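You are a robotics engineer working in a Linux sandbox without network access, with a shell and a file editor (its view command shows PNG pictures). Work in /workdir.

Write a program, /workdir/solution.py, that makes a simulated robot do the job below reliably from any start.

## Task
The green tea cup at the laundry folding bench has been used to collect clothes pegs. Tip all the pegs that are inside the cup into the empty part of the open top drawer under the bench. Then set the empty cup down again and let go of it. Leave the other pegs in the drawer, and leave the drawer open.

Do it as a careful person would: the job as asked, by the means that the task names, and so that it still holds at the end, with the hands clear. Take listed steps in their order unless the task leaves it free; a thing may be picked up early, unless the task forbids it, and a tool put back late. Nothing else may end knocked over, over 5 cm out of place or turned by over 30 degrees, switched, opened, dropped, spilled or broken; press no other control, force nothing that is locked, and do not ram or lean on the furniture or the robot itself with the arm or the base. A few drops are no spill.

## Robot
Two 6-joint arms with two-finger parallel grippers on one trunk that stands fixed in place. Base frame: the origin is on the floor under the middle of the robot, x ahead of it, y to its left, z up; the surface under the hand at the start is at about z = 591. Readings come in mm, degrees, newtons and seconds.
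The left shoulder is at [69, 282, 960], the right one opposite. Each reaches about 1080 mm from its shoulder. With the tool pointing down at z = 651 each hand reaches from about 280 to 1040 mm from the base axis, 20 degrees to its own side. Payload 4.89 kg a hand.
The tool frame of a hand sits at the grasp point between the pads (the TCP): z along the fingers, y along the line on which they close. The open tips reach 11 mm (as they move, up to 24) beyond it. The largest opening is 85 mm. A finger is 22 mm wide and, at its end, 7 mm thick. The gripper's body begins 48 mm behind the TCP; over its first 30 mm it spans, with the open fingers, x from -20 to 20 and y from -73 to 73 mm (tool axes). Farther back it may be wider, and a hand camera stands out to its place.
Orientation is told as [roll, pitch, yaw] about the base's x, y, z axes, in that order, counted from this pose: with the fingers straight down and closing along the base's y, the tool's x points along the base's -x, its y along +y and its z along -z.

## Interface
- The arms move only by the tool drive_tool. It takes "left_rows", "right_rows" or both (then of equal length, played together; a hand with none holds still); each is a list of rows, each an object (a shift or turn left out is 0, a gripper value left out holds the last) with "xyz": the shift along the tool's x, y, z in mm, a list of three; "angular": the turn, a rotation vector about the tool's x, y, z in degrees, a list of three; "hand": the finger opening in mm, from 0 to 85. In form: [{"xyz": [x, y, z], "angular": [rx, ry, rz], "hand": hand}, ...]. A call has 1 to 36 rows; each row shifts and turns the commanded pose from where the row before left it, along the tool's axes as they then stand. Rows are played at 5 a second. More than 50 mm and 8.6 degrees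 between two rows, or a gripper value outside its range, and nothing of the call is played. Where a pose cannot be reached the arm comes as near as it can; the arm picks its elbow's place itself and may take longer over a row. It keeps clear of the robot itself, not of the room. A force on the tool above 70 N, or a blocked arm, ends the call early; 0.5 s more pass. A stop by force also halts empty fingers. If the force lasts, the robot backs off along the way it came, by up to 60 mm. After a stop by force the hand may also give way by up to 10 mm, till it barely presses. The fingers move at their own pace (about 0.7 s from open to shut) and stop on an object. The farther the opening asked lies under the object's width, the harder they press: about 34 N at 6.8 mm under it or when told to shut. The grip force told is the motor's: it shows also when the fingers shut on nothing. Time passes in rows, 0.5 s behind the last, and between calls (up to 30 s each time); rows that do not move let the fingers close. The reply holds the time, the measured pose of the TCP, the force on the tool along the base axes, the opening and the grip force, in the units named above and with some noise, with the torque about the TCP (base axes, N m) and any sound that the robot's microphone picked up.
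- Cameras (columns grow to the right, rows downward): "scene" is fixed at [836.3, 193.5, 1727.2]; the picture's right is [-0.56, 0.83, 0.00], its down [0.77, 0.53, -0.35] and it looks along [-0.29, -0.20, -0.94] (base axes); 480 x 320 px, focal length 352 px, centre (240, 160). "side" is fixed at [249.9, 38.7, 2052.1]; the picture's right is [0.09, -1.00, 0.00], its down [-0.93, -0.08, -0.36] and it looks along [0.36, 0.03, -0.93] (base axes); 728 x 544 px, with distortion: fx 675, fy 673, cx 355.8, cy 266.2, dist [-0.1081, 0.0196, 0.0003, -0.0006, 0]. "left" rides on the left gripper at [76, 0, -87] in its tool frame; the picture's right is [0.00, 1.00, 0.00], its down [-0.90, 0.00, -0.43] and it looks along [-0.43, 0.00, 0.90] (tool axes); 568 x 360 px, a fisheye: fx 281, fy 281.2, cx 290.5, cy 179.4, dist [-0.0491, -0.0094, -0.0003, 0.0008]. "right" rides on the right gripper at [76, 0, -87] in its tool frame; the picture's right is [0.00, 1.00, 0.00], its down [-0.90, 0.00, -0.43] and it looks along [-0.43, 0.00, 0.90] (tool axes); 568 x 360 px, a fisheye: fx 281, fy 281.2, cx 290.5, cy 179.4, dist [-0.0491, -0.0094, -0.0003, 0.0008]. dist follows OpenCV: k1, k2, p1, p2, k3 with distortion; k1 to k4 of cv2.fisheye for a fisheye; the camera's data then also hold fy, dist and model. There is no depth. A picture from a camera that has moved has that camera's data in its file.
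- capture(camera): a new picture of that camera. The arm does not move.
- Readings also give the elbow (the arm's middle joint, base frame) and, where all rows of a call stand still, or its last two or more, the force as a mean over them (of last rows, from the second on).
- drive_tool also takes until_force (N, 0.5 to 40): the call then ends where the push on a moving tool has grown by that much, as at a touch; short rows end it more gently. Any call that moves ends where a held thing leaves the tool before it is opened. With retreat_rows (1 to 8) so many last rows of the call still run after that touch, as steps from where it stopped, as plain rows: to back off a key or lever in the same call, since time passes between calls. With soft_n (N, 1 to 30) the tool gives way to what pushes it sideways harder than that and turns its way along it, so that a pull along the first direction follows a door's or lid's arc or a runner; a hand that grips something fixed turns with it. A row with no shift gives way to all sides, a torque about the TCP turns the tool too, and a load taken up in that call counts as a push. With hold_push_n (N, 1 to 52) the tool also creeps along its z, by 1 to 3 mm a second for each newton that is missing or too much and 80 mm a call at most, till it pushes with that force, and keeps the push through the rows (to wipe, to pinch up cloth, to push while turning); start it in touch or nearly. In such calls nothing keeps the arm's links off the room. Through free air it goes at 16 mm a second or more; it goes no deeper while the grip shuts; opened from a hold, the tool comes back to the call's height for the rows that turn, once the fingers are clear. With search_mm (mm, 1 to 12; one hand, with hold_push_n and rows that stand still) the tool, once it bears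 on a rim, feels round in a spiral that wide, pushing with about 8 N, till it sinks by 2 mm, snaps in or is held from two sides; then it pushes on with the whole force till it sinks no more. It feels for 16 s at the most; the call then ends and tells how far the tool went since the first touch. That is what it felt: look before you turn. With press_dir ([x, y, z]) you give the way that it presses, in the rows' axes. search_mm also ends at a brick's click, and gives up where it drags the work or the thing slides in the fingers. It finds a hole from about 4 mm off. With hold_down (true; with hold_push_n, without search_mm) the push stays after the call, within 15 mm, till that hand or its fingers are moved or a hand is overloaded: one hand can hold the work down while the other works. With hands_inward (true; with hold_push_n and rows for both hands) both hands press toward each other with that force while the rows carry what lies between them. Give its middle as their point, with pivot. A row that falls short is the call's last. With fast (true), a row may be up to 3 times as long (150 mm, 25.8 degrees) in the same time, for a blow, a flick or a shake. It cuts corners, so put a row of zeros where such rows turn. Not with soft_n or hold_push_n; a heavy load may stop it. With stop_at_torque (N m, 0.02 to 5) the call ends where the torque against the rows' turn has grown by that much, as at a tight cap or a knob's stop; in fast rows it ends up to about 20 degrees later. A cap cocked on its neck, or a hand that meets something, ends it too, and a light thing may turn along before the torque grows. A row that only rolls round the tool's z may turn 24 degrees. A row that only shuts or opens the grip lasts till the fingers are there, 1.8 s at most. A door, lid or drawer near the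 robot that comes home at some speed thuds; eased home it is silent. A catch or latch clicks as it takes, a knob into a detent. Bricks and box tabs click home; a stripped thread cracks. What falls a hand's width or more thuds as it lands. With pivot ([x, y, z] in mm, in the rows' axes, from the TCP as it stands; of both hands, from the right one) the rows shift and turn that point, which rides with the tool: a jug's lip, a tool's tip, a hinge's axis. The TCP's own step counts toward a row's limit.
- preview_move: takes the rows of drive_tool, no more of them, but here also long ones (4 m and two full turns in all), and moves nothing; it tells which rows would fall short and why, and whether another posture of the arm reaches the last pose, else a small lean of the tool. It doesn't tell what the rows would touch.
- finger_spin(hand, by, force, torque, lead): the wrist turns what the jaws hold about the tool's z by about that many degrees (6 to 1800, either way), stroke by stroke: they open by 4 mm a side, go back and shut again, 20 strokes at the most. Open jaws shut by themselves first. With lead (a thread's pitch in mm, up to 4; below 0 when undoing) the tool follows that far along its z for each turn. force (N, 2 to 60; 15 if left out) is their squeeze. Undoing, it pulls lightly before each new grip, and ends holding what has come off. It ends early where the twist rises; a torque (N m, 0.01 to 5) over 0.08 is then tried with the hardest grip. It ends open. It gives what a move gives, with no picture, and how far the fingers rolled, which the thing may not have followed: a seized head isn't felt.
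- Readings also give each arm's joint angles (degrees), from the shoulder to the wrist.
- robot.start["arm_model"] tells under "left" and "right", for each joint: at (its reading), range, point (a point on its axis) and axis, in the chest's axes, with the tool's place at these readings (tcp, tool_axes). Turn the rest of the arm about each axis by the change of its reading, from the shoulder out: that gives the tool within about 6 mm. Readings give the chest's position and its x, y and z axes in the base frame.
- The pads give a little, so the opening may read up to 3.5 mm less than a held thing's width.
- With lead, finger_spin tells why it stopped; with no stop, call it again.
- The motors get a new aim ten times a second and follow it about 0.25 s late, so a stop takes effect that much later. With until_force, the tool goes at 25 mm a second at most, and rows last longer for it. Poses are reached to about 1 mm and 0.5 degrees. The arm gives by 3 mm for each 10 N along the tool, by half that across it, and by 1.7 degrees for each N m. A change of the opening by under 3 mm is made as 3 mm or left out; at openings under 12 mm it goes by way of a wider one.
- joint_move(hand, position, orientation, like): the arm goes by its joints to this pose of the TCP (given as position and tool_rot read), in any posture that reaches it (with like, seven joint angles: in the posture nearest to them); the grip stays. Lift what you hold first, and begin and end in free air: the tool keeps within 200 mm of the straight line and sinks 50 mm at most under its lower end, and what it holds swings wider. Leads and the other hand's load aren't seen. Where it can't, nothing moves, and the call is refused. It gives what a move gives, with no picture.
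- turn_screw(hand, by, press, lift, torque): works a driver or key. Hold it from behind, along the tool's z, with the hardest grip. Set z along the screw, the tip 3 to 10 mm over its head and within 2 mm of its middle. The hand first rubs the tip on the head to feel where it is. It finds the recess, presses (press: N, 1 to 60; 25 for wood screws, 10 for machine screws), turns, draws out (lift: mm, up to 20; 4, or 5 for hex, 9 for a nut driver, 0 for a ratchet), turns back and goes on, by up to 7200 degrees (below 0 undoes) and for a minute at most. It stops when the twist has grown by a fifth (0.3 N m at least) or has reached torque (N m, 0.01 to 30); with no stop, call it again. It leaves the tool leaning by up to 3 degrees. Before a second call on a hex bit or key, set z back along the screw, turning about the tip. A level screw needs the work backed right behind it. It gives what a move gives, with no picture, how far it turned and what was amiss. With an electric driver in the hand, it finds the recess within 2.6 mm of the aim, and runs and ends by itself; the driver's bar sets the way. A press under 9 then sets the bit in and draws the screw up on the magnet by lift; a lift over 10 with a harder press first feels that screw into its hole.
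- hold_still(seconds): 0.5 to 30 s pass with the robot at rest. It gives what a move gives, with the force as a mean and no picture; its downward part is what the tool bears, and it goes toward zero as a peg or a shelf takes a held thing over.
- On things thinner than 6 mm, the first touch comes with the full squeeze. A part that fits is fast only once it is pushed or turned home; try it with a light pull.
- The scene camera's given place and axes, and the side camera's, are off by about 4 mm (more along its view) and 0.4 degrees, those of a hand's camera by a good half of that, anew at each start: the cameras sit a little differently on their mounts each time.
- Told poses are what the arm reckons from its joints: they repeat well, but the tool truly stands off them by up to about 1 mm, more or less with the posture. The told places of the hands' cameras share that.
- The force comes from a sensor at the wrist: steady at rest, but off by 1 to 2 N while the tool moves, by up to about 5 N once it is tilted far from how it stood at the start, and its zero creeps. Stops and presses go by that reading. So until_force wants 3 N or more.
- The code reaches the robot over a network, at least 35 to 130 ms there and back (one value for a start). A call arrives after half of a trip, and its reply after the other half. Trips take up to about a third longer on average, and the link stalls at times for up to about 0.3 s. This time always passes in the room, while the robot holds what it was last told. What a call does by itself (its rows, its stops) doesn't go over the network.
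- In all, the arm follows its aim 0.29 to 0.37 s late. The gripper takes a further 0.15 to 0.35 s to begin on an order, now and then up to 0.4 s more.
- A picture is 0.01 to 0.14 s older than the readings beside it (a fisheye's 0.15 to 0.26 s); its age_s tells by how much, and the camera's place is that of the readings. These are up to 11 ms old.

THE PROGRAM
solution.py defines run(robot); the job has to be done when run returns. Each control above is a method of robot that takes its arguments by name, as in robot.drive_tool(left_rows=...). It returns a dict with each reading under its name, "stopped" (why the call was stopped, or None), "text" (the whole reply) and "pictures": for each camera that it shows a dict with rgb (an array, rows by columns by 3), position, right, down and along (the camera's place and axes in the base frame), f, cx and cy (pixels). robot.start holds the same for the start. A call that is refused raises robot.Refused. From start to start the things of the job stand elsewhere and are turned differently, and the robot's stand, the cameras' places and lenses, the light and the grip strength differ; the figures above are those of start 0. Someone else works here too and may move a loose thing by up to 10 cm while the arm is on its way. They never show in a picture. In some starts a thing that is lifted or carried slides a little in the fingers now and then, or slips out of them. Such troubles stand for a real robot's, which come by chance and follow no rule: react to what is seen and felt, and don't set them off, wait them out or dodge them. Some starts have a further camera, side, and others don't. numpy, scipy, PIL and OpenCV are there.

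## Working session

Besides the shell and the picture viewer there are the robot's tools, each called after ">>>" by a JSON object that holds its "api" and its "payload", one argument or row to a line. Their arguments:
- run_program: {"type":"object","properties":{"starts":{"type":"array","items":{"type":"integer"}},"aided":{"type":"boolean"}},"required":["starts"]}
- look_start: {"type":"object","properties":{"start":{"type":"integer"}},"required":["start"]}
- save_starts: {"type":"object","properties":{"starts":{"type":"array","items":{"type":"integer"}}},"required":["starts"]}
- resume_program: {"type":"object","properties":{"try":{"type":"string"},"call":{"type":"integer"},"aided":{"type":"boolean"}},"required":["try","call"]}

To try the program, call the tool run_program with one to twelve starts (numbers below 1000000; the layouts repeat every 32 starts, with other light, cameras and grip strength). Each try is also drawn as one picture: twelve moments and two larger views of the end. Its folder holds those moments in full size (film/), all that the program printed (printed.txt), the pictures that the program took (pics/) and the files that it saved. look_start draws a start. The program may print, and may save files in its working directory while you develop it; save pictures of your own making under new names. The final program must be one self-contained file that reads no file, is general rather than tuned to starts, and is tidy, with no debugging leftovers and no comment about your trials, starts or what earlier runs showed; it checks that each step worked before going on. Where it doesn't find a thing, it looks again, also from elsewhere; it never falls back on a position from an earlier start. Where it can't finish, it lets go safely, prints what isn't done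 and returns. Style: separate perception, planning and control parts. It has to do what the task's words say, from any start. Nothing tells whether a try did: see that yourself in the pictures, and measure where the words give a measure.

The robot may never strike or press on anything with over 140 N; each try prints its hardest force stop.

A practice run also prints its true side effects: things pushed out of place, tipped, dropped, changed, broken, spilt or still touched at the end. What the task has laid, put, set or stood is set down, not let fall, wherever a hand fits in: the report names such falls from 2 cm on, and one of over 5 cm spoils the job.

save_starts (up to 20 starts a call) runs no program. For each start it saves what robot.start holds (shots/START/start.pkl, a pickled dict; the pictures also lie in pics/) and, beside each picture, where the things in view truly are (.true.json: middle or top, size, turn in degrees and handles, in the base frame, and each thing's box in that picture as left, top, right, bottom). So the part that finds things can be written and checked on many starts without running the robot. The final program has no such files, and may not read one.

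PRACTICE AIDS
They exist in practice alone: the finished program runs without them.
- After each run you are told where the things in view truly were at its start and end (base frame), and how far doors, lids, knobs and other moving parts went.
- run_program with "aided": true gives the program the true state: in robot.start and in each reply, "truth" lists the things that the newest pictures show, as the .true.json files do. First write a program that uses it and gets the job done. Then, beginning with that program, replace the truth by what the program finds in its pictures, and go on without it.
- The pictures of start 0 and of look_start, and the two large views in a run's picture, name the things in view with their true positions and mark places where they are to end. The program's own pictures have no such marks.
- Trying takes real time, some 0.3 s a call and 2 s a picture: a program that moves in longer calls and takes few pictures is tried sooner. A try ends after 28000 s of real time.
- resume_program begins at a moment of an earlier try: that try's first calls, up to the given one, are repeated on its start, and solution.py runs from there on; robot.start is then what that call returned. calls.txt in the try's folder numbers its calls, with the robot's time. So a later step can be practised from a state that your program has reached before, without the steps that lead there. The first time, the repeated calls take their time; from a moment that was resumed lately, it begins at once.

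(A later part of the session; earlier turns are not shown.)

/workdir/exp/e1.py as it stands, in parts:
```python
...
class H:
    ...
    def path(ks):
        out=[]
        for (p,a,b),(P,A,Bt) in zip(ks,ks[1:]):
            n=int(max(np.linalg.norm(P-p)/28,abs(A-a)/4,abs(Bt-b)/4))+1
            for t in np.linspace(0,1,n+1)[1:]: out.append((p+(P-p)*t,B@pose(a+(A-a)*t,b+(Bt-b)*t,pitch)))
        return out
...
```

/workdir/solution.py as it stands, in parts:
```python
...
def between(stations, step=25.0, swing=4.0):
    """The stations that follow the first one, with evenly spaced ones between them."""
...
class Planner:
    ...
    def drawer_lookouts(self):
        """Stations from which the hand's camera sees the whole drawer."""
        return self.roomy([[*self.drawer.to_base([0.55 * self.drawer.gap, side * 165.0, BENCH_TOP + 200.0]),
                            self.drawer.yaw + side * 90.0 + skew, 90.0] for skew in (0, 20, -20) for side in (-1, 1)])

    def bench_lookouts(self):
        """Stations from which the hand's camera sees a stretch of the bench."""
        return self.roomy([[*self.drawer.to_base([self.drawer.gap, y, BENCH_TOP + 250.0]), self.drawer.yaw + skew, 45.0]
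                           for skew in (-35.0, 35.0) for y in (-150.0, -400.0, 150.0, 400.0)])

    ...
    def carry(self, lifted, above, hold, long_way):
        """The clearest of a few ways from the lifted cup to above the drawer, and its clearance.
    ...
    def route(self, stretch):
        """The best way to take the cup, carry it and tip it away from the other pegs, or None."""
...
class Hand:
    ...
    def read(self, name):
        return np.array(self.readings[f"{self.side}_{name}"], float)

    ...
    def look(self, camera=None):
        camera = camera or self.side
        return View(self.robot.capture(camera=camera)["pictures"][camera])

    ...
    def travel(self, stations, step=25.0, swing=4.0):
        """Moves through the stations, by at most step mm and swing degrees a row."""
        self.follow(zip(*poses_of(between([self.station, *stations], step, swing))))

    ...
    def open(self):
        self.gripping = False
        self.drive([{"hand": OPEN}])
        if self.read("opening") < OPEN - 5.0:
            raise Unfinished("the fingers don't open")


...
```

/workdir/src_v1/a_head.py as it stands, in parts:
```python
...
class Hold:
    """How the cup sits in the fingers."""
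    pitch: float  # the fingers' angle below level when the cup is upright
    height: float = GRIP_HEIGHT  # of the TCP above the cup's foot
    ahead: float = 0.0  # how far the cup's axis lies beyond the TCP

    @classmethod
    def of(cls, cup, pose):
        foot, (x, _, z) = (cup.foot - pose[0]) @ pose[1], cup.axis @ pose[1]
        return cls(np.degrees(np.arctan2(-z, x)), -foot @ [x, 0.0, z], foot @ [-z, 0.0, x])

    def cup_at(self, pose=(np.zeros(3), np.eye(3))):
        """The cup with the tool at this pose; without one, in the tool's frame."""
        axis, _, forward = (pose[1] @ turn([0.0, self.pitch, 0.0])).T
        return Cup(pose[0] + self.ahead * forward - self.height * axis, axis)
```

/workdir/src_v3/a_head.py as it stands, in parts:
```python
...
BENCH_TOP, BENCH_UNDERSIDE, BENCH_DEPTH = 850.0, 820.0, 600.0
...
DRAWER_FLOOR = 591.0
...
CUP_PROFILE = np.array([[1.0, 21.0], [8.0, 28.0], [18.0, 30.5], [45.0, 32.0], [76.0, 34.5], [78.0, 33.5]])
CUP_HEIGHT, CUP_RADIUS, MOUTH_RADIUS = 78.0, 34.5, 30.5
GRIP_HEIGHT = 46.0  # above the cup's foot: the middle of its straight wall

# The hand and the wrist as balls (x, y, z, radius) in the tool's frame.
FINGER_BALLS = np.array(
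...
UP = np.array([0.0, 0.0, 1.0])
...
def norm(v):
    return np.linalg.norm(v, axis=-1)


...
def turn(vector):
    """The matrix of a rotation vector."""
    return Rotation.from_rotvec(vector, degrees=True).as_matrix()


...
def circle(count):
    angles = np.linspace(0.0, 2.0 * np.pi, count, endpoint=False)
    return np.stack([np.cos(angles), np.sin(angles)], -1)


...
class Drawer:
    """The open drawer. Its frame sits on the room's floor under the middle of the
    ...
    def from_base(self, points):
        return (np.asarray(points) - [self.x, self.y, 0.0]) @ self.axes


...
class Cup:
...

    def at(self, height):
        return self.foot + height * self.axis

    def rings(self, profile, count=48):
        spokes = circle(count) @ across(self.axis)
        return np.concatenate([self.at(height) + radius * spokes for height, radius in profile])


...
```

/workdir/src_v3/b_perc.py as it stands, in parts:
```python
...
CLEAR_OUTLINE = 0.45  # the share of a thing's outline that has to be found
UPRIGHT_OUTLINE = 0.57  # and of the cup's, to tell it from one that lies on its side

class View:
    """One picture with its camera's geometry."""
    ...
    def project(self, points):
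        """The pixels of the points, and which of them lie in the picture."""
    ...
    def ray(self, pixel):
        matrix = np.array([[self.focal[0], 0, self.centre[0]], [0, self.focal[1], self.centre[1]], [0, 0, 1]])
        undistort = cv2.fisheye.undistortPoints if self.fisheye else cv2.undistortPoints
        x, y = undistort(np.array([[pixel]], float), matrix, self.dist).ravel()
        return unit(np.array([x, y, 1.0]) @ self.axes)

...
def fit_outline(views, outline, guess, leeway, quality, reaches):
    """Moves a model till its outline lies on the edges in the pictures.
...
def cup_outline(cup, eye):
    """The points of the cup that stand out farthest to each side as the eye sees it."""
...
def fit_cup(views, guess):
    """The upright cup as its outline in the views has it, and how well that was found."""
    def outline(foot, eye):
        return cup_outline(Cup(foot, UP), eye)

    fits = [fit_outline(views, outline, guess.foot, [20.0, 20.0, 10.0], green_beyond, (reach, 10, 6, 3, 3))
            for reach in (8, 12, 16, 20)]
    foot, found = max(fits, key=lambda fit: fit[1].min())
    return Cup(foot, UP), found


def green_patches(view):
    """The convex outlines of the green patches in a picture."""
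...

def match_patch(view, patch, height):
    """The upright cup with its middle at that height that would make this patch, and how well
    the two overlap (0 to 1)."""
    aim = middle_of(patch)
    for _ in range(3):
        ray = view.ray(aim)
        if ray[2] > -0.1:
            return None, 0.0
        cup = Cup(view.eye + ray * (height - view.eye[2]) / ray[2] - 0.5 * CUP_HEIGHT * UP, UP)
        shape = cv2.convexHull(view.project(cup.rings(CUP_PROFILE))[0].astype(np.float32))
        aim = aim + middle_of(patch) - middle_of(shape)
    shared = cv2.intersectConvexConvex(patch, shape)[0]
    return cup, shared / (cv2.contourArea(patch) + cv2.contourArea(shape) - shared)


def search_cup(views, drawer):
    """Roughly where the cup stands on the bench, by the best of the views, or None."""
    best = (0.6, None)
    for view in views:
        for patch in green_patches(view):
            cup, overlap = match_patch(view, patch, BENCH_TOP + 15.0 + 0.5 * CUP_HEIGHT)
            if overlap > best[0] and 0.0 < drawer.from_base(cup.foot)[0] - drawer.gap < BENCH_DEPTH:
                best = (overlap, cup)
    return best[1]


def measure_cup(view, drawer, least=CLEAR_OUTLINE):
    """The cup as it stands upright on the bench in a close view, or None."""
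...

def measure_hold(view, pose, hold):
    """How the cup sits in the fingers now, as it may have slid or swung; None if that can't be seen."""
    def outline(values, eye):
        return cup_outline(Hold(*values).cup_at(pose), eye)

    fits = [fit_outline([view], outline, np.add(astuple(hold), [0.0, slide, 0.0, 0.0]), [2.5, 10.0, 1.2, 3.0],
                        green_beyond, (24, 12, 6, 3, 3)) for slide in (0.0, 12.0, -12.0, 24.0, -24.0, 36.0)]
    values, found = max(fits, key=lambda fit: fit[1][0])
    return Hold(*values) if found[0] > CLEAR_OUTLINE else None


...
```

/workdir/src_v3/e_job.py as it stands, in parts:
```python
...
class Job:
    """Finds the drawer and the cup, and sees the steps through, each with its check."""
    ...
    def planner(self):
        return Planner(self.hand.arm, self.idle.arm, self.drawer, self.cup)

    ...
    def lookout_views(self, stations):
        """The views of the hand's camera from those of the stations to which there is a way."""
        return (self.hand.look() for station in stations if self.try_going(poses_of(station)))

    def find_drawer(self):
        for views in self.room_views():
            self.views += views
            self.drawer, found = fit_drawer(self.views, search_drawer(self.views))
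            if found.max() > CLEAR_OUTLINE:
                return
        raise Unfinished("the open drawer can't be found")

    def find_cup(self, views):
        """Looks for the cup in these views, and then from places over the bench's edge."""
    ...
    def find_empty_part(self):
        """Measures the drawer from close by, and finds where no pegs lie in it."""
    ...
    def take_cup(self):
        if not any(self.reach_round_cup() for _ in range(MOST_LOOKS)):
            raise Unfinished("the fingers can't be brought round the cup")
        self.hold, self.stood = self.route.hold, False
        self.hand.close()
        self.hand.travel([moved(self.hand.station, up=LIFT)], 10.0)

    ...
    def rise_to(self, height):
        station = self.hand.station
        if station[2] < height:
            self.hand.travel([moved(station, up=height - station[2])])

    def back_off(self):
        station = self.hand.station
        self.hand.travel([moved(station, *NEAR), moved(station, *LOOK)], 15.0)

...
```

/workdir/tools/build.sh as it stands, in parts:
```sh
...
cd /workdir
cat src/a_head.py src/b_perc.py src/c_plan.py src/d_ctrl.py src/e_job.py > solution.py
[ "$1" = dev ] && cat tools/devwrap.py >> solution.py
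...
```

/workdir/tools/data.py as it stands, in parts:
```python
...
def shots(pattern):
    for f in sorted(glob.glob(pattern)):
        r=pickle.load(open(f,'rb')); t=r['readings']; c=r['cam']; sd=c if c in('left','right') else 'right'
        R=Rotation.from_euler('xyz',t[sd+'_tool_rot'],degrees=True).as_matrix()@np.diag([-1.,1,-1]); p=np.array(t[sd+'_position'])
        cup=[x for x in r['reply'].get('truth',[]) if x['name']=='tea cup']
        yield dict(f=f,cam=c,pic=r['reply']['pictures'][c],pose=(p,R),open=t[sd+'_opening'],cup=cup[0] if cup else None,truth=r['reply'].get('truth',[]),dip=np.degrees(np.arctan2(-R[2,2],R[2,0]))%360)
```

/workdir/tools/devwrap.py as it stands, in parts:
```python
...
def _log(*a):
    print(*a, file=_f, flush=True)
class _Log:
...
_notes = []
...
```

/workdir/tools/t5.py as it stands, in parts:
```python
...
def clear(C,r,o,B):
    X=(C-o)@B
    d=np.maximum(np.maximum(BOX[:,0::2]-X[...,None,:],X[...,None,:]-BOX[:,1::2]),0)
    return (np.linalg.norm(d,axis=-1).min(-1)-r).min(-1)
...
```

```bash
cd /workdir && python3 - <<'EOF'
import re
def sub(f,a,b):
    s=open(f).read(); assert s.count(a)==1,(f,a,s.count(a)); open(f,'w').write(s.replace(a,b))

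# geometry
sub('src/a_head.py','''GRIP_HEIGHT = 46.0  # above the cup's foot: the middle of its straight wall
''','''GRIP_HEIGHT = 46.0  # above the cup's foot: the middle of its straight wall
LYING_TILT, LYING_HEIGHT = 86.0, 32.0  # of its axis and of its middle when it rests on that wall
''')
sub('src/a_head.py','''    def at(self, height):
        return self.foot + height * self.axis
''','''    @classmethod
    def around(cls, middle, axis):
        return cls(middle - 0.5 * CUP_HEIGHT * axis, axis)

    @property
    def middle(self):
        return self.at(0.5 * CUP_HEIGHT)

    def at(self, height):
        return self.foot + height * self.axis
''')

# perception
sub('src/b_perc.py','''    """The upright cup as its outline in the views has it, and how well that was found."""
    def outline(foot, eye):
        return cup_outline(Cup(foot, UP), eye)

    fits = [fit_outline(views, outline, guess.foot, [20.0, 20.0, 10.0], green_beyond, (reach, 10, 6, 3, 3))
            for reach in (8, 12, 16, 20)]
    foot, found = max(fits, key=lambda fit: fit[1].min())
    return Cup(foot, UP), found
''','''    """The cup, shifted and spun about the vertical onto its outline in the views, and how well that was found."""
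    def cup_of(values):
        return Cup.around(values[:3], turn(values[3] * UP) @ guess.axis)

    fits = [fit_outline(views, lambda values, eye: cup_outline(cup_of(values), eye), [*guess.middle, 0.0],
                        [20.0, 20.0, 10.0, 15.0], green_beyond, (reach, 10, 6, 3, 3)) for reach in (8, 12, 16, 20)]
    values, found = max(fits, key=lambda fit: fit[1].min())
    return cup_of(values), found
''')
sub('src/b_perc.py','''def match_patch(view, patch, height):
    """The upright cup with its middle at that height that would make this patch, and how well
    the two overlap (0 to 1)."""''','''def match_patch(view, patch, height, axis):
    """The cup with this axis and its middle at that height that would make the patch, and how
    well the two overlap (0 to 1)."""''')
sub('src/b_perc.py','''        cup = Cup(view.eye + ray * (height - view.eye[2]) / ray[2] - 0.5 * CUP_HEIGHT * UP, UP)
''','''        cup = Cup.around(view.eye + ray * (height - view.eye[2]) / ray[2], axis)
''')
sub('src/b_perc.py','BENCH_TOP + 15.0 + 0.5 * CUP_HEIGHT)','BENCH_TOP + 15.0 + 0.5 * CUP_HEIGHT, UP)')
sub('src/b_perc.py','''def measure_hold(view, pose, hold):''','''def measure_fallen_cup(view, drawer):
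    """The cup as it lies on its side on the bench or in the drawer in a close view, or None."""
    axes = [turn(heading * UP) @ turn([0.0, LYING_TILT, 0.0]) @ UP for heading in range(0, 360, 15)]
    best = (0.6, None)
    for patch, ground, axis in itertools.product(green_patches(view), (BENCH_TOP + 8.0, DRAWER_FLOOR), axes):
        cup, overlap = match_patch(view, patch, ground + LYING_HEIGHT, axis)
        if overlap > best[0] and (ground > DRAWER_FLOOR) == (drawer.from_base(cup.middle)[0] > drawer.gap):
            best = (overlap, cup)
    if best[1] is None:
        return None
    either_way = [Cup.around(best[1].middle, best[1].axis * [way, way, 1.0]) for way in (1.0, -1.0)]
    cup, found = max((fit_cup([view], cup) for cup in either_way), key=lambda fit: fit[1][0])
    return cup if found[0] > SURE_OUTLINE else None


def measure_hold(view, pose, hold):''')
for f in ('src/b_perc.py','src/e_job.py'):
    s=open(f).read().replace('UPRIGHT_OUTLINE','SURE_OUTLINE'); open(f,'w').write(s)
sub('src/b_perc.py',"# and of the cup's, to tell it from one that lies on its side","# and of the cup's, to tell whether it stands or lies")
EOF
cat > tools/collect.py <<'EOF'

# ---- data collection (development only): drop the cup on the carry, then look at it from several places
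def run(robot):
    global _f
    _f = open('log.txt', 'w'); _notes.clear()
    np.set_printoptions(precision=1, suppress=True, linewidth=200)
    r = _Log(robot); job = Job(r)
    k = int(abs(robot.start['right_position'][0]) * 10) % 7
    job.find_drawer(); job.find_cup(job.views); job.find_empty_part(); job.take_cup()
    h = job.hand; way = between(job.route.carry); n = [5, 6, 7, 8, 9, 11, 14][k]
    drive = h.drive
    def dropping(rows, **o):
        rows[n - 2]['hand'] = 85.0
        h.drive = drive
        return drive(rows[:n + 3], **o)
    h.drive = dropping
    try: h.travel(job.route.carry[1:])
    except (CupLost, Unfinished) as e: _log('lost', repr(e))
    h.open(); job.rise_to(job.cup.foot[2] + CUP_HEIGHT); job.back_off()
    h.look(); h.look('scene')
    for st in (job.planner.drawer_lookouts()[:2], job.planner.bench_lookouts()[:3]):
        list(job.lookout_views(st))
    print('row', n)
EOF
tools/build.sh dev && cat tools/collect.py >> solution.py && python3 -m py_compile solution.py
```

```text
1225 solution.py
```

>>> {"api": "run_program", "payload": {
  "starts": [0,1,2,4,6,8,11,13,17,22],
  "aided": true
}}

```text
start 0: the program ran to its end; ended at 87 s after 28 calls; force stops 0; side effects: yunomi tipped; picture: runs/021_start0/film.png
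truly, at the start (base frame, mm): tea cup middle [921.0, -24.0, 911.0], turned 62.0 degrees; laundry chest top drawer middle [535.0, 25.0, 644.0], slid to 300.0 (shut 0.0, open 420.0); clothes peg middle [924.0, -34.0, 909.0], turned 83.0 degrees; clothes peg middle [924.0, -40.0, 907.0], turned 83.0 degrees; hand towel middle [729.0, 303.0, 853.0], its own corners [[705.0, 561.0, 854.0], [483.0, 358.0, 853.0], [751.0, 57.0, 854.0], [974.0, 261.0, 854.0]], 100% lying open
truly, at the end (base frame, mm): tea cup middle [622.0, -176.0, 621.0], turned -89.0 degrees; laundry chest top drawer middle [534.0, 25.0, 644.0], slid to 300.2 (shut 0.0, open 420.0); clothes peg middle [672.0, -59.0, 596.0], turned -24.0 degrees; clothes peg middle [667.0, -57.0, 596.0], turned -21.0 degrees; hand towel middle [729.0, 303.0, 853.0], its own corners [[705.0, 561.0, 854.0], [483.0, 358.0, 853.0], [751.0, 57.0, 854.0], [974.0, 261.0, 854.0]], 100% lying open
truly, parts that move: laundry chest top drawer slides from 0 (shut) to 420 (open) mm: 300 at the start, 300 to 300.2 on the way, 300.2 at the end; clothes peg jaw turns from 0 (shut) to 17 (open) degrees: 5.7 at the start, 5.7 to 5.7 on the way, 5.7 at the end; clothes peg jaw turns from 0 (shut) to 17 (open) degrees: 5.6 at the start, 5.6 to 5.6 on the way, 5.6 at the end; clothes peg jaw turns from 0 (shut) to 17 (open) degrees: 5.6 at the start, 5.6 to 5.6 on the way, 5.6 at the end; clothes peg jaw turns from 0 (shut) to 17 (open) degrees: 5.7 at the start, 5.7 to 5.7 on the way, 5.7 at the end; clothes peg jaw turns from 0 (shut) to 17 (open) degrees: 5.5 at the start, 5.5 to 5.5 on the way, 5.5 at the end; clothes peg jaw turns from 0 (shut) to 17 (open) degrees: 5.7 at the start, 5.7 to 5.7 on the way, 5.7 at the end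; clothes peg jaw turns from 0 (shut) to 17 (open) degrees: 5.5 at the start, 5.5 to 5.5 on the way, 5.5 at the end
row 8

start 1: the program ran to its end; ended at 58 s after 24 calls; force stops 0; side effects: yunomi tipped; picture: runs/021_start1/film.png
truly, at the start (base frame, mm): tea cup middle [990.0, -69.0, 911.0], turned 61.0 degrees; laundry chest top drawer middle [535.0, -45.0, 644.0], slid to 300.0 (shut 0.0, open 420.0); clothes peg middle [987.0, -70.0, 908.0], turned 113.0 degrees; clothes peg middle [989.0, -75.0, 908.0], turned 113.0 degrees; hand towel middle [729.0, 233.0, 853.0], its own corners [[705.0, 490.0, 854.0], [483.0, 287.0, 853.0], [751.0, -14.0, 854.0], [974.0, 190.0, 854.0]], 100% lying open
truly, at the end (base frame, mm): tea cup middle [827.0, -20.0, 881.0], turned 52.0 degrees; laundry chest top drawer middle [535.0, -45.0, 644.0], slid to 300.0 (shut 0.0, open 420.0); clothes peg middle [766.0, 18.0, 861.0], turned 104.0 degrees; clothes peg middle [767.0, 14.0, 861.0], turned 106.0 degrees; handkerchief middle [1122.0, -191.0, 873.0], its own corners [[1313.0, -183.0, 873.0], [1122.0, -6.0, 874.0], [941.0, -197.0, 873.0], [1132.0, -373.0, 874.0]], 100% lying open; ironing pad middle [1124.0, -191.0, 861.0], turned 135.0 degrees; clothes peg jaw middle [764.0, 23.0, 861.0], turned to 5.7 degrees (shut 0.0, open 17.0); clothes peg jaw middle [763.0, 27.0, 861.0], turned to 5.5 degrees (shut 0.0, open 17.0); hand towel middle [729.0, 233.0, 853.0], its own corners [[705.0, 490.0, 854.0], [483.0, 287.0, 853.0], [751.0, -14.0, 854.0], [974.0, 190.0, 854.0]], 100% lying open
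truly, parts that move: laundry chest top drawer slides from 0 (shut) to 420 (open) mm: 300 at the start, 300 to 300 on the way, 300 at the end; clothes peg jaw turns from 0 (shut) to 17 (open) degrees: 5.6 at the start, 5.5 to 5.6 on the way, 5.5 at the end; clothes peg jaw turns from 0 (shut) to 17 (open) degrees: 5.6 at the start, 5.6 to 5.6 on the way, 5.6 at the end; clothes peg jaw turns from 0 (shut) to 17 (open) degrees: 5.7 at the start, 5.7 to 5.7 on the way, 5.7 at the end; iron heat dial turns from 0 (shut) to 270 (open) degrees: 0 at the start, 0 to 0 on the way, 0 at the end; clothes peg jaw turns from 0 (shut) to 17 (open) degrees: 5.7 at the start, 5.7 to 5.7 on the way, 5.7 at the end; clothes peg jaw turns from 0 (shut) to 17 (open) degrees: 5.6 at the start, 5.6 to 5.6 on the way, 5.6 at the end; clothes peg jaw turns from 0 (shut) to 17 (open) degrees: 5.7 at the start, 5.7 to 5.7 on the way, 5.7 at the end
row 5

start 2: the program ran to its end; ended at 71 s after 25 calls; force stops 0; side effects: yunomi tipped; picture: runs/021_start2/film.png
truly, at the start (base frame, mm): tea cup middle [957.0, -75.0, 911.0], turned -157.0 degrees; laundry chest top drawer middle [570.0, -10.0, 644.0], slid to 300.0 (shut 0.0, open 420.0); clothes peg middle [961.0, -65.0, 909.0], turned -138.0 degrees; clothes peg middle [965.0, -61.0, 907.0], turned -138.0 degrees; hand towel middle [764.0, 268.0, 853.0], its own corners [[740.0, 526.0, 854.0], [518.0, 322.0, 853.0], [787.0, 22.0, 854.0], [1009.0, 225.0, 854.0]], 100% lying open
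truly, at the end (base frame, mm): tea cup middle [508.0, -88.0, 621.0], turned -26.0 degrees; laundry chest top drawer middle [569.0, -10.0, 644.0], slid to 300.8 (shut 0.0, open 420.0); clothes peg middle [522.0, -72.0, 596.0], turned -126.0 degrees; hand towel middle [764.0, 268.0, 853.0], its own corners [[740.0, 526.0, 854.0], [518.0, 322.0, 853.0], [787.0, 22.0, 854.0], [1009.0, 225.0, 854.0]], 100% lying open
truly, parts that move: laundry chest top drawer slides from 0 (shut) to 420 (open) mm: 300 at the start, 300 to 300.8 on the way, 300.8 at the end; clothes peg jaw turns from 0 (shut) to 17 (open) degrees: 5.6 at the start, 5.6 to 5.6 on the way, 5.6 at the end; clothes peg jaw turns from 0 (shut) to 17 (open) degrees: 5.7 at the start, 5.7 to 5.7 on the way, 5.7 at the end; clothes peg jaw turns from 0 (shut) to 17 (open) degrees: 5.6 at the start, 5.6 to 5.6 on the way, 5.6 at the end; clothes peg jaw turns from 0 (shut) to 17 (open) degrees: 5.7 at the start, 5.7 to 5.7 on the way, 5.7 at the end; clothes peg jaw turns from 0 (shut) to 17 (open) degrees: 5.6 at the start, 5.6 to 5.6 on the way, 5.6 at the end; clothes peg jaw turns from 0 (shut) to 17 (open) degrees: 5.7 at the start, 5.7 to 5.7 on the way, 5.7 at the end; clothes peg jaw turns from 0 (shut) to 17 (open) degrees: 5.5 at the start, 5.5 to 5.5 on the way, 5.5 at the end
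row 11

start 4: the program ran to its end; ended at 58 s after 23 calls; force stops 0; side effects: yunomi tipped; picture: runs/021_start4/film.png
truly, at the start (base frame, mm): tea cup middle [990.0, -55.0, 911.0], turned -4.0 degrees; laundry chest top drawer middle [535.0, -45.0, 644.0], slid to 300.0 (shut 0.0, open 420.0); hand towel middle [729.0, 233.0, 853.0], its own corners [[705.0, 490.0, 854.0], [483.0, 287.0, 853.0], [751.0, -14.0, 854.0], [974.0, 190.0, 854.0]], 100% lying open
truly, at the end (base frame, mm): tea cup middle [791.0, -19.0, 882.0], turned 27.0 degrees; laundry chest top drawer middle [535.0, -45.0, 644.0], slid to 300.0 (shut 0.0, open 420.0); clothes peg middle [737.0, 33.0, 861.0], turned 23.0 degrees; clothes peg middle [733.0, 31.0, 861.0], turned 27.0 degrees; hand towel middle [729.0, 233.0, 853.0], its own corners [[705.0, 490.0, 854.0], [483.0, 287.0, 853.0], [749.0, -11.0, 854.0], [974.0, 190.0, 854.0]], 100% lying open; clothes peg jaw middle [741.0, 35.0, 861.0], turned to 5.7 degrees (shut 0.0, open 17.0); clothes peg jaw middle [746.0, 37.0, 861.0], turned to 5.5 degrees (shut 0.0, open 17.0)
truly, parts that move: laundry chest top drawer slides from 0 (shut) to 420 (open) mm: 300 at the start, 300 to 300 on the way, 300 at the end; clothes peg jaw turns from 0 (shut) to 17 (open) degrees: 5.7 at the start, 5.7 to 5.7 on the way, 5.7 at the end; clothes peg jaw turns from 0 (shut) to 17 (open) degrees: 5.7 at the start, 5.7 to 5.7 on the way, 5.7 at the end; clothes peg jaw turns from 0 (shut) to 17 (open) degrees: 5.6 at the start, 5.6 to 5.6 on the way, 5.6 at the end; iron heat dial turns from 0 (shut) to 270 (open) degrees: 0 at the start, 0 to 0 on the way, 0 at the end; clothes peg jaw turns from 0 (shut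) to 17 (open) degrees: 5.7 at the start, 5.7 to 5.7 on the way, 5.7 at the end; clothes peg jaw turns from 0 (shut) to 17 (open) degrees: 5.6 at the start, 5.6 to 5.6 on the way, 5.6 at the end; clothes peg jaw turns from 0 (shut) to 17 (open) degrees: 5.7 at the start, 5.7 to 5.7 on the way, 5.7 at the end
row 7

start 6: the program ran to its end; ended at 69 s after 27 calls; force stops 0; side effects: yunomi tipped; picture: runs/021_start6/film.png
truly, at the start (base frame, mm): tea cup middle [704.0, -650.0, 911.0], turned -27.0 degrees; laundry chest top drawer middle [396.0, -310.0, 644.0], slid to 300.0 (shut 0.0, open 420.0); clothes peg middle [704.0, -658.0, 907.0], turned 7.0 degrees; clothes peg middle [700.0, -659.0, 907.0], turned 6.0 degrees; clothes peg jaw middle [709.0, -658.0, 908.0], turned to 5.7 degrees (shut 0.0, open 17.0)
truly, at the end (base frame, mm): tea cup middle [557.0, -473.0, 881.0], turned 11.0 degrees; laundry chest top drawer middle [396.0, -310.0, 644.0], slid to 300.0 (shut 0.0, open 420.0); clothes peg middle [513.0, -416.0, 861.0], turned -14.0 degrees; clothes peg middle [513.0, -416.0, 865.0], turned 175.0 degrees; clothes peg jaw middle [512.0, -416.0, 857.0], turned to 6.1 degrees (shut 0.0, open 17.0); clothes peg jaw middle [512.0, -416.0, 852.0], turned to 6.0 degrees (shut 0.0, open 17.0); hand towel middle [730.0, -251.0, 853.0], its own corners [[895.0, -51.0, 854.0], [594.0, -38.0, 853.0], [572.0, -441.0, 854.0], [873.0, -454.0, 854.0]], 100% lying open
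truly, parts that move: laundry chest top drawer slides from 0 (shut) to 420 (open) mm: 300 at the start, 300 to 300 on the way, 300 at the end; clothes peg jaw turns from 0 (shut) to 17 (open) degrees: 5.7 at the start, 5.7 to 5.7 on the way, 5.7 at the end; clothes peg jaw turns from 0 (shut) to 17 (open) degrees: 5.7 at the start, 5.7 to 5.7 on the way, 5.7 at the end; clothes peg jaw turns from 0 (shut) to 17 (open) degrees: 5.6 at the start, 5.6 to 5.6 on the way, 5.6 at the end; clothes peg jaw turns from 0 (shut) to 17 (open) degrees: 5.7 at the start, 5.7 to 5.7 on the way, 5.7 at the end; clothes peg jaw turns from 0 (shut) to 17 (open) degrees: 5.6 at the start, 5.6 to 5.6 on the way, 5.6 at the end; iron heat dial turns from 0 (shut) to 270 (open) degrees: 0 at the start, 0 to 0 on the way, 0 at the end; clothes peg jaw turns from 0 (shut) to 17 (open) degrees: 5.6 at the start, 5.6 to 5.6 on the way, 5.6 at the end
row 7

start 8: the program ran to its end; ended at 88 s after 30 calls; force stops 0; side effects: yunomi tipped; picture: runs/021_start8/film.png
truly, at the start (base frame, mm): tea cup middle [914.0, -29.0, 911.0], turned -35.0 degrees; laundry chest top drawer middle [535.0, 25.0, 644.0], slid to 300.0 (shut 0.0, open 420.0); clothes peg middle [910.0, -32.0, 908.0], turned -32.0 degrees; clothes peg middle [906.0, -29.0, 908.0], turned -32.0 degrees; hand towel middle [729.0, 303.0, 853.0], its own corners [[705.0, 561.0, 854.0], [483.0, 358.0, 853.0], [751.0, 57.0, 854.0], [974.0, 261.0, 854.0]], 100% lying open
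truly, at the end (base frame, mm): tea cup middle [779.0, 29.0, 881.0], turned 34.0 degrees; laundry chest top drawer middle [535.0, 25.0, 644.0], slid to 300.0 (shut 0.0, open 420.0); clothes peg middle [777.0, 28.0, 861.0], turned 38.0 degrees; clothes peg middle [773.0, 25.0, 861.0], turned 40.0 degrees; handkerchief middle [1122.0, -120.0, 873.0], its own corners [[1313.0, -112.0, 873.0], [1122.0, 64.0, 874.0], [941.0, -126.0, 873.0], [1132.0, -303.0, 874.0]], 100% lying open; ironing pad middle [1124.0, -120.0, 861.0], turned 135.0 degrees; clothes peg jaw middle [780.0, 31.0, 861.0], turned to 5.7 degrees (shut 0.0, open 17.0); clothes peg jaw middle [783.0, 34.0, 861.0], turned to 5.6 degrees (shut 0.0, open 17.0); hand towel middle [729.0, 303.0, 853.0], its own corners [[705.0, 561.0, 854.0], [483.0, 358.0, 853.0], [749.0, 60.0, 855.0], [974.0, 261.0, 854.0]], 100% lying open
truly, parts that move: laundry chest top drawer slides from 0 (shut) to 420 (open) mm: 300 at the start, 300 to 300 on the way, 300 at the end; clothes peg jaw turns from 0 (shut) to 17 (open) degrees: 5.8 at the start, 5.8 to 5.8 on the way, 5.8 at the end; clothes peg jaw turns from 0 (shut) to 17 (open) degrees: 5.7 at the start, 5.7 to 5.7 on the way, 5.7 at the end; clothes peg jaw turns from 0 (shut) to 17 (open) degrees: 5.7 at the start, 5.7 to 5.7 on the way, 5.7 at the end; clothes peg jaw turns from 0 (shut) to 17 (open) degrees: 5.6 at the start, 5.6 to 5.6 on the way, 5.6 at the end; clothes peg jaw turns from 0 (shut) to 17 (open) degrees: 5.7 at the start, 5.7 to 5.7 on the way, 5.7 at the end; clothes peg jaw turns from 0 (shut) to 17 (open) degrees: 5.6 at the start, 5.6 to 5.6 on the way, 5.6 at the end; clothes peg jaw turns from 0 (shut) to 17 (open) degrees: 5.7 at the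 start, 5.7 to 5.7 on the way, 5.7 at the end
row 5

start 11: the program ran to its end; ended at 66 s after 28 calls; force stops 0; side effects: yunomi tipped; picture: runs/021_start11/film.png
truly, at the start (base frame, mm): tea cup middle [955.0, -11.0, 911.0], turned 93.0 degrees; laundry chest top drawer middle [535.0, 25.0, 644.0], slid to 300.0 (shut 0.0, open 420.0); clothes peg middle [960.0, -12.0, 908.0], turned 111.0 degrees; clothes peg middle [962.0, -16.0, 908.0], turned 111.0 degrees; hand towel middle [729.0, 303.0, 853.0], its own corners [[705.0, 561.0, 854.0], [483.0, 358.0, 853.0], [751.0, 57.0, 854.0], [974.0, 261.0, 854.0]], 100% lying open
truly, at the end (base frame, mm): tea cup middle [767.0, 34.0, 882.0], turned 63.0 degrees; laundry chest top drawer middle [535.0, 25.0, 644.0], slid to 300.0 (shut 0.0, open 420.0); clothes peg middle [612.0, 103.0, 857.0], turned -34.0 degrees; clothes peg middle [612.0, 103.0, 852.0], turned -34.0 degrees; handkerchief middle [1122.0, -120.0, 873.0], its own corners [[1313.0, -112.0, 873.0], [1122.0, 64.0, 874.0], [941.0, -126.0, 873.0], [1132.0, -303.0, 874.0]], 100% lying open; ironing pad middle [1124.0, -120.0, 861.0], turned 135.0 degrees; clothes peg jaw middle [613.0, 102.0, 866.0], turned to 5.5 degrees (shut 0.0, open 17.0); clothes peg jaw middle [612.0, 103.0, 861.0], turned to 5.7 degrees (shut 0.0, open 17.0); hand towel middle [729.0, 303.0, 853.0], its own corners [[705.0, 561.0, 854.0], [483.0, 358.0, 853.0], [749.0, 60.0, 851.0], [974.0, 261.0, 854.0]], 100% lying open
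truly, parts that move: laundry chest top drawer slides from 0 (shut) to 420 (open) mm: 300 at the start, 300 to 300 on the way, 300 at the end; clothes peg jaw turns from 0 (shut) to 17 (open) degrees: 5.7 at the start, 5.7 to 5.7 on the way, 5.7 at the end; clothes peg jaw turns from 0 (shut) to 17 (open) degrees: 5.8 at the start, 5.7 to 5.8 on the way, 5.7 at the end; clothes peg jaw turns from 0 (shut) to 17 (open) degrees: 5.6 at the start, 5.6 to 5.6 on the way, 5.6 at the end; clothes peg jaw turns from 0 (shut) to 17 (open) degrees: 5.7 at the start, 5.7 to 5.7 on the way, 5.7 at the end; clothes peg jaw turns from 0 (shut) to 17 (open) degrees: 5.6 at the start, 5.6 to 5.6 on the way, 5.6 at the end; clothes peg jaw turns from 0 (shut) to 17 (open) degrees: 5.5 at the start, 5.5 to 5.5 on the way, 5.5 at the end; clothes peg jaw turns from 0 (shut) to 17 (open) degrees: 5.7 at the start, 5.7 to 5.7 on the way, 5.7 at the end
row 6

start 13: the program ran to its end; ended at 67 s after 27 calls; force stops 0; side effects: yunomi tipped; picture: runs/021_start13/film.png
truly, at the start (base frame, mm): tea cup middle [1008.0, -47.0, 911.0], turned 10.0 degrees; laundry chest top drawer middle [570.0, -10.0, 644.0], slid to 300.0 (shut 0.0, open 420.0); clothes peg middle [1013.0, -53.0, 907.0], turned 41.0 degrees; clothes peg middle [1009.0, -56.0, 907.0], turned 39.0 degrees; hand towel middle [764.0, 268.0, 853.0], its own corners [[740.0, 526.0, 854.0], [518.0, 322.0, 853.0], [787.0, 22.0, 854.0], [1009.0, 225.0, 854.0]], 100% lying open
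truly, at the end (base frame, mm): tea cup middle [839.0, 16.0, 881.0], turned 40.0 degrees; laundry chest top drawer middle [570.0, -10.0, 644.0], slid to 300.0 (shut 0.0, open 420.0); clothes peg middle [797.0, 52.0, 861.0], turned 52.0 degrees; clothes peg middle [795.0, 49.0, 861.0], turned 53.0 degrees; handkerchief middle [1157.0, -156.0, 873.0], its own corners [[1348.0, -148.0, 873.0], [1158.0, 29.0, 874.0], [976.0, -161.0, 873.0], [1167.0, -338.0, 874.0]], 100% lying open; ironing pad middle [1160.0, -156.0, 861.0], turned 135.0 degrees; clothes peg jaw middle [800.0, 56.0, 861.0], turned to 5.7 degrees (shut 0.0, open 17.0); clothes peg jaw middle [802.0, 59.0, 861.0], turned to 5.6 degrees (shut 0.0, open 17.0); hand towel middle [764.0, 268.0, 853.0], its own corners [[740.0, 526.0, 854.0], [518.0, 322.0, 853.0], [787.0, 24.0, 854.0], [1009.0, 225.0, 854.0]], 100% lying open
truly, parts that move: laundry chest top drawer slides from 0 (shut) to 420 (open) mm: 300 at the start, 300 to 300 on the way, 300 at the end; clothes peg jaw turns from 0 (shut) to 17 (open) degrees: 5.7 at the start, 5.7 to 5.7 on the way, 5.7 at the end; clothes peg jaw turns from 0 (shut) to 17 (open) degrees: 5.6 at the start, 5.6 to 5.6 on the way, 5.6 at the end; iron heat dial turns from 0 (shut) to 270 (open) degrees: 0 at the start, 0 to 0 on the way, 0 at the end; clothes peg jaw turns from 0 (shut) to 17 (open) degrees: 5.7 at the start, 5.7 to 5.7 on the way, 5.7 at the end; clothes peg jaw turns from 0 (shut) to 17 (open) degrees: 5.6 at the start, 5.6 to 5.6 on the way, 5.6 at the end; clothes peg jaw turns from 0 (shut) to 17 (open) degrees: 5.7 at the start, 5.7 to 5.7 on the way, 5.7 at the end; clothes peg jaw turns from 0 (shut) to 17 (open) degrees: 5.6 at the start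, 5.6 to 5.6 on the way, 5.6 at the end
row 6

start 17: the program ran to its end; ended at 71 s after 27 calls; force stops 0; side effects: yunomi tipped; picture: runs/021_start17/film.png
truly, at the start (base frame, mm): tea cup middle [597.0, -618.0, 911.0], turned -81.0 degrees; laundry chest top drawer middle [396.0, -310.0, 644.0], slid to 300.0 (shut 0.0, open 420.0); clothes peg middle [588.0, -610.0, 908.0], turned -66.0 degrees; clothes peg middle [586.0, -606.0, 907.0], turned -66.0 degrees; clothes peg jaw middle [590.0, -613.0, 910.0], turned to 5.9 degrees (shut 0.0, open 17.0); clothes peg jaw middle [592.0, -618.0, 911.0], turned to 5.8 degrees (shut 0.0, open 17.0)
truly, at the end (base frame, mm): tea cup middle [372.0, -359.0, 621.0], turned -147.0 degrees; laundry chest top drawer middle [396.0, -310.0, 644.0], slid to 299.9 (shut 0.0, open 420.0); clothes peg middle [294.0, -291.0, 596.0], turned -82.0 degrees; clothes peg middle [293.0, -286.0, 596.0], turned -83.0 degrees; hand towel middle [730.0, -251.0, 853.0], its own corners [[895.0, -51.0, 854.0], [594.0, -38.0, 853.0], [572.0, -441.0, 854.0], [873.0, -454.0, 854.0]], 100% lying open
truly, parts that move: laundry chest top drawer slides from 0 (shut) to 420 (open) mm: 300 at the start, 299.9 to 300 on the way, 299.9 at the end; clothes peg jaw turns from 0 (shut) to 17 (open) degrees: 5.9 at the start, 5.9 to 5.9 on the way, 5.9 at the end; clothes peg jaw turns from 0 (shut) to 17 (open) degrees: 5.8 at the start, 5.8 to 5.8 on the way, 5.8 at the end; clothes peg jaw turns from 0 (shut) to 17 (open) degrees: 5.9 at the start, 5.9 to 5.9 on the way, 5.9 at the end; clothes peg jaw turns from 0 (shut) to 17 (open) degrees: 6 at the start, 6 to 6 on the way, 6 at the end; clothes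 peg jaw turns from 0 (shut) to 17 (open) degrees: 5.5 at the start, 5.5 to 5.5 on the way, 5.5 at the end; clothes peg jaw turns from 0 (shut) to 17 (open) degrees: 5.7 at the start, 5.7 to 5.7 on the way, 5.7 at the end; clothes peg jaw turns from 0 (shut) to 17 (open) degrees: -0 at the start, -0 to -0 on the way, -0 at the end
row 14

start 22: the program ran to its end; ended at 49 s after 20 calls; force stops 0; side effects: yunomi tipped; picture: runs/021_start22/film.png
truly, at the start (base frame, mm): tea cup middle [967.0, -54.0, 911.0], turned -11.0 degrees; laundry chest top drawer middle [535.0, -45.0, 644.0], slid to 300.0 (shut 0.0, open 420.0); clothes peg middle [977.0, -56.0, 908.0], turned 71.0 degrees; clothes peg middle [975.0, -61.0, 908.0], turned 71.0 degrees; hand towel middle [729.0, 233.0, 853.0], its own corners [[705.0, 490.0, 854.0], [483.0, 287.0, 853.0], [751.0, -14.0, 854.0], [974.0, 190.0, 854.0]], 100% lying open
truly, at the end (base frame, mm): tea cup middle [817.0, -5.0, 881.0], turned 38.0 degrees; laundry chest top drawer middle [535.0, -45.0, 644.0], slid to 300.0 (shut 0.0, open 420.0); clothes peg middle [809.0, -1.0, 860.0], turned 43.0 degrees; clothes peg middle [807.0, -3.0, 859.0], turned 43.0 degrees; hand towel middle [729.0, 233.0, 853.0], its own corners [[705.0, 490.0, 854.0], [483.0, 287.0, 853.0], [752.0, -12.0, 854.0], [974.0, 190.0, 854.0]], 100% lying open; clothes peg jaw middle [813.0, 3.0, 859.0], turned to 5.7 degrees (shut 0.0, open 17.0); clothes peg jaw middle [816.0, 6.0, 860.0], turned to 5.5 degrees (shut 0.0, open 17.0)
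truly, parts that move: laundry chest top drawer slides from 0 (shut) to 420 (open) mm: 300 at the start, 300 to 300 on the way, 300 at the end; clothes peg jaw turns from 0 (shut) to 17 (open) degrees: 5.7 at the start, 5.7 to 5.7 on the way, 5.7 at the end; clothes peg jaw turns from 0 (shut) to 17 (open) degrees: 5.6 at the start, 5.6 to 5.6 on the way, 5.6 at the end; iron heat dial turns from 0 (shut) to 270 (open) degrees: 0 at the start, 0 to 0 on the way, 0 at the end; clothes peg jaw turns from 0 (shut) to 17 (open) degrees: 5.7 at the start, 5.7 to 5.7 on the way, 5.7 at the end; clothes peg jaw turns from 0 (shut) to 17 (open) degrees: 5.6 at the start, 5.6 to 5.6 on the way, 5.6 at the end; clothes peg jaw turns from 0 (shut) to 17 (open) degrees: 5.7 at the start, 5.7 to 5.7 on the way, 5.7 at the end; clothes peg jaw turns from 0 (shut) to 17 (open) degrees: 5.6 at the start, 5.6 to 5.6 on the way, 5.6 at the end
row 5
```

```bash
cd /workdir && tools/build.sh && cat > tools/t41.py <<'EOF'
import sys,glob,time,numpy as np,cv2
sys.path.insert(0,'/workdir'); sys.path.insert(0,'/workdir/tools')
exec(open('src/a_head.py').read()+open('src/b_perc.py').read())
import data
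np.set_printoptions(precision=0,suppress=True,linewidth=200)
SURE=SURE_OUTLINE; tiles=[]
_fit=fit_cup; seen=[]
def fit_cup(v,g):
    r=_fit(v,g); seen.append(round(r[1][0]*100)); return r
for r in sys.argv[1:]:
    sh=list(data.shots(r+'/0*_right.pkl'))
    L=[l for l in open(r+'/log.txt') if l.startswith('fit_drawer')][-1].split(); d=Drawer(*map(float,L[1:5]))
    line=r[9:].ljust(8); first=True
    for s in sh:
        if s['open']>80 and s['cup'] and s['cup']['tilt']>45:
            v=View(s['pic']); true=np.array(s['cup']['centre']); seen.clear()
            up=measure_cup(v,d,SURE); u=list(seen); seen.clear()
            t=time.time(); c=measure_fallen_cup(v,d); t=time.time()-t
            line+=' | %.0f u%s l%s '%(norm(true-v.eye),u,seen)+('-' if c is None else '%s h%.0f'%(c.middle-true,np.degrees(np.arctan2(c.axis[1],c.axis[0]))))
            if first or (c is not None and len(tiles)%2):
                im=s['pic']['rgb'][...,::-1].copy()
                if c is not None:
                    for p in v.project(c.rings(CUP_PROFILE[[0,4]],24))[0]: cv2.circle(im,tuple(np.round(p).astype(int)),1,(0,0,255),-1)
                tiles.append(cv2.resize(im,(340,216),interpolation=cv2.INTER_AREA)); first=False
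    if len(tiles)%2: tiles.append(tiles[-1]*0)
    print(line,flush=True)
while len(tiles)%4: tiles.append(tiles[-1]*0)
cv2.imwrite('v/lying.png',np.vstack([np.hstack(tiles[i:i+4]) for i in range(0,len(tiles),4)]))
EOF
OMP_NUM_THREADS=1 python3 tools/t41.py runs/021_*
```

```text
1173 solution.py
start0   | 611 u[] l[73, 95] [  9.  -8. -33.] h-176 | 522 u[] l[85, 75] [-11.  -5. -32.] h-0 | 685 u[] l[78, 90] [ 19. -18. -20.] h175 | 624 u[] l[92, 82] [-5. -1. -6.] h3 | 623 u[] l[] -
start1   | 324 u[38] l[65, 68] [ -5.   8. -31.] h-30 | 356 u[47] l[75, 55] [ 11.  14. -18.] h145 | 555 u[] l[] - | 357 u[48] l[83, 70] [ 1. -5. -5.] h143 | 418 u[50] l[77, 93] [ -2.   2. -15.] h141
start11  | 322 u[45] l[93, 78] [  7.   0. -19.] h151 | 328 u[43] l[78, 75] [ 22.  34. -59.] h153 | 312 u[40] l[75, 77] [ -4.  25. -33.] h-18 | 342 u[52] l[98, 78] [  8.  -0. -22.] h152 | 341 u[52] l[97, 70] [  9.  -1. -21.] h151 | 419 u[48] l[75, 98] [ -2.   4. -12.] h150
start13  | 329 u[43] l[90, 67] [ 3. -2. -4.] h133 | 347 u[] l[85, 78] [  9.  15. -17.] h141 | 331 u[] l[75, 65] [ 4.  7. -9.] h135 | 352 u[53] l[93, 93] [ 5. -2. -4.] h132 | 352 u[42] l[85, 75] [ 4. -0. -3.] h132 | 420 u[58] l[68, 100] [  1.   6. -13.] h131
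start17  | 600 u[] l[100, 62] [  2.   3. -48.] h123 | 551 u[] l[72, 67] [  4.   8. -29.] h121 | 549 u[] l[42, 53] - | 615 u[] l[] - | 697 u[] l[] - | 615 u[] l[90, 43] [ -5.   6. -32.] h119
start2   | 620 u[] l[58, 77] [ 0. -2. -1.] h62 | 571 u[] l[63, 80] [-22.   6. -18.] h102 | 582 u[] l[75, 87] [-5.  3.  4.] h61 | 641 u[] l[] - | 648 u[] l[] -
start22  | 324 u[38] l[95, 77] [-3. -1. 11.] h135 | 360 u[38] l[98, 73] [ 0. -1.  2.] h139 | 545 u[] l[] -
start4   | 327 u[42] l[78, 92] [ 11.  16. -51.] h-58 | 343 u[40] l[78, 85] [  4.  31. -38.] h-43 | 528 u[] l[] - | 662 u[] l[] -
start6   | 322 u[42] l[97, 72] [  6. -10. -30.] h108 | 320 u[43] l[90, 87] [  4.   0. -11.] h109 | 306 u[43] l[90, 85] [  9.   2. -21.] h112 | 340 u[48] l[90, 70] [  8. -10. -30.] h112 | 412 u[] l[] - | 341 u[47] l[98, 85] [  8.  -7. -32.] h108
start8   | 322 u[47] l[98, 75] [ 10.  -4. -26.] h132 | 328 u[40] l[77, 80] [ -1.  22. -28.] h-47 | 520 u[] l[] - | 343 u[47] l[98, 67] [ 10.  -3. -27.] h132 | 344 u[53] l[80, 75] [  7.  -3. -17.] h135 | 416 u[60] l[73, 98] [  1.   4. -17.] h131
```

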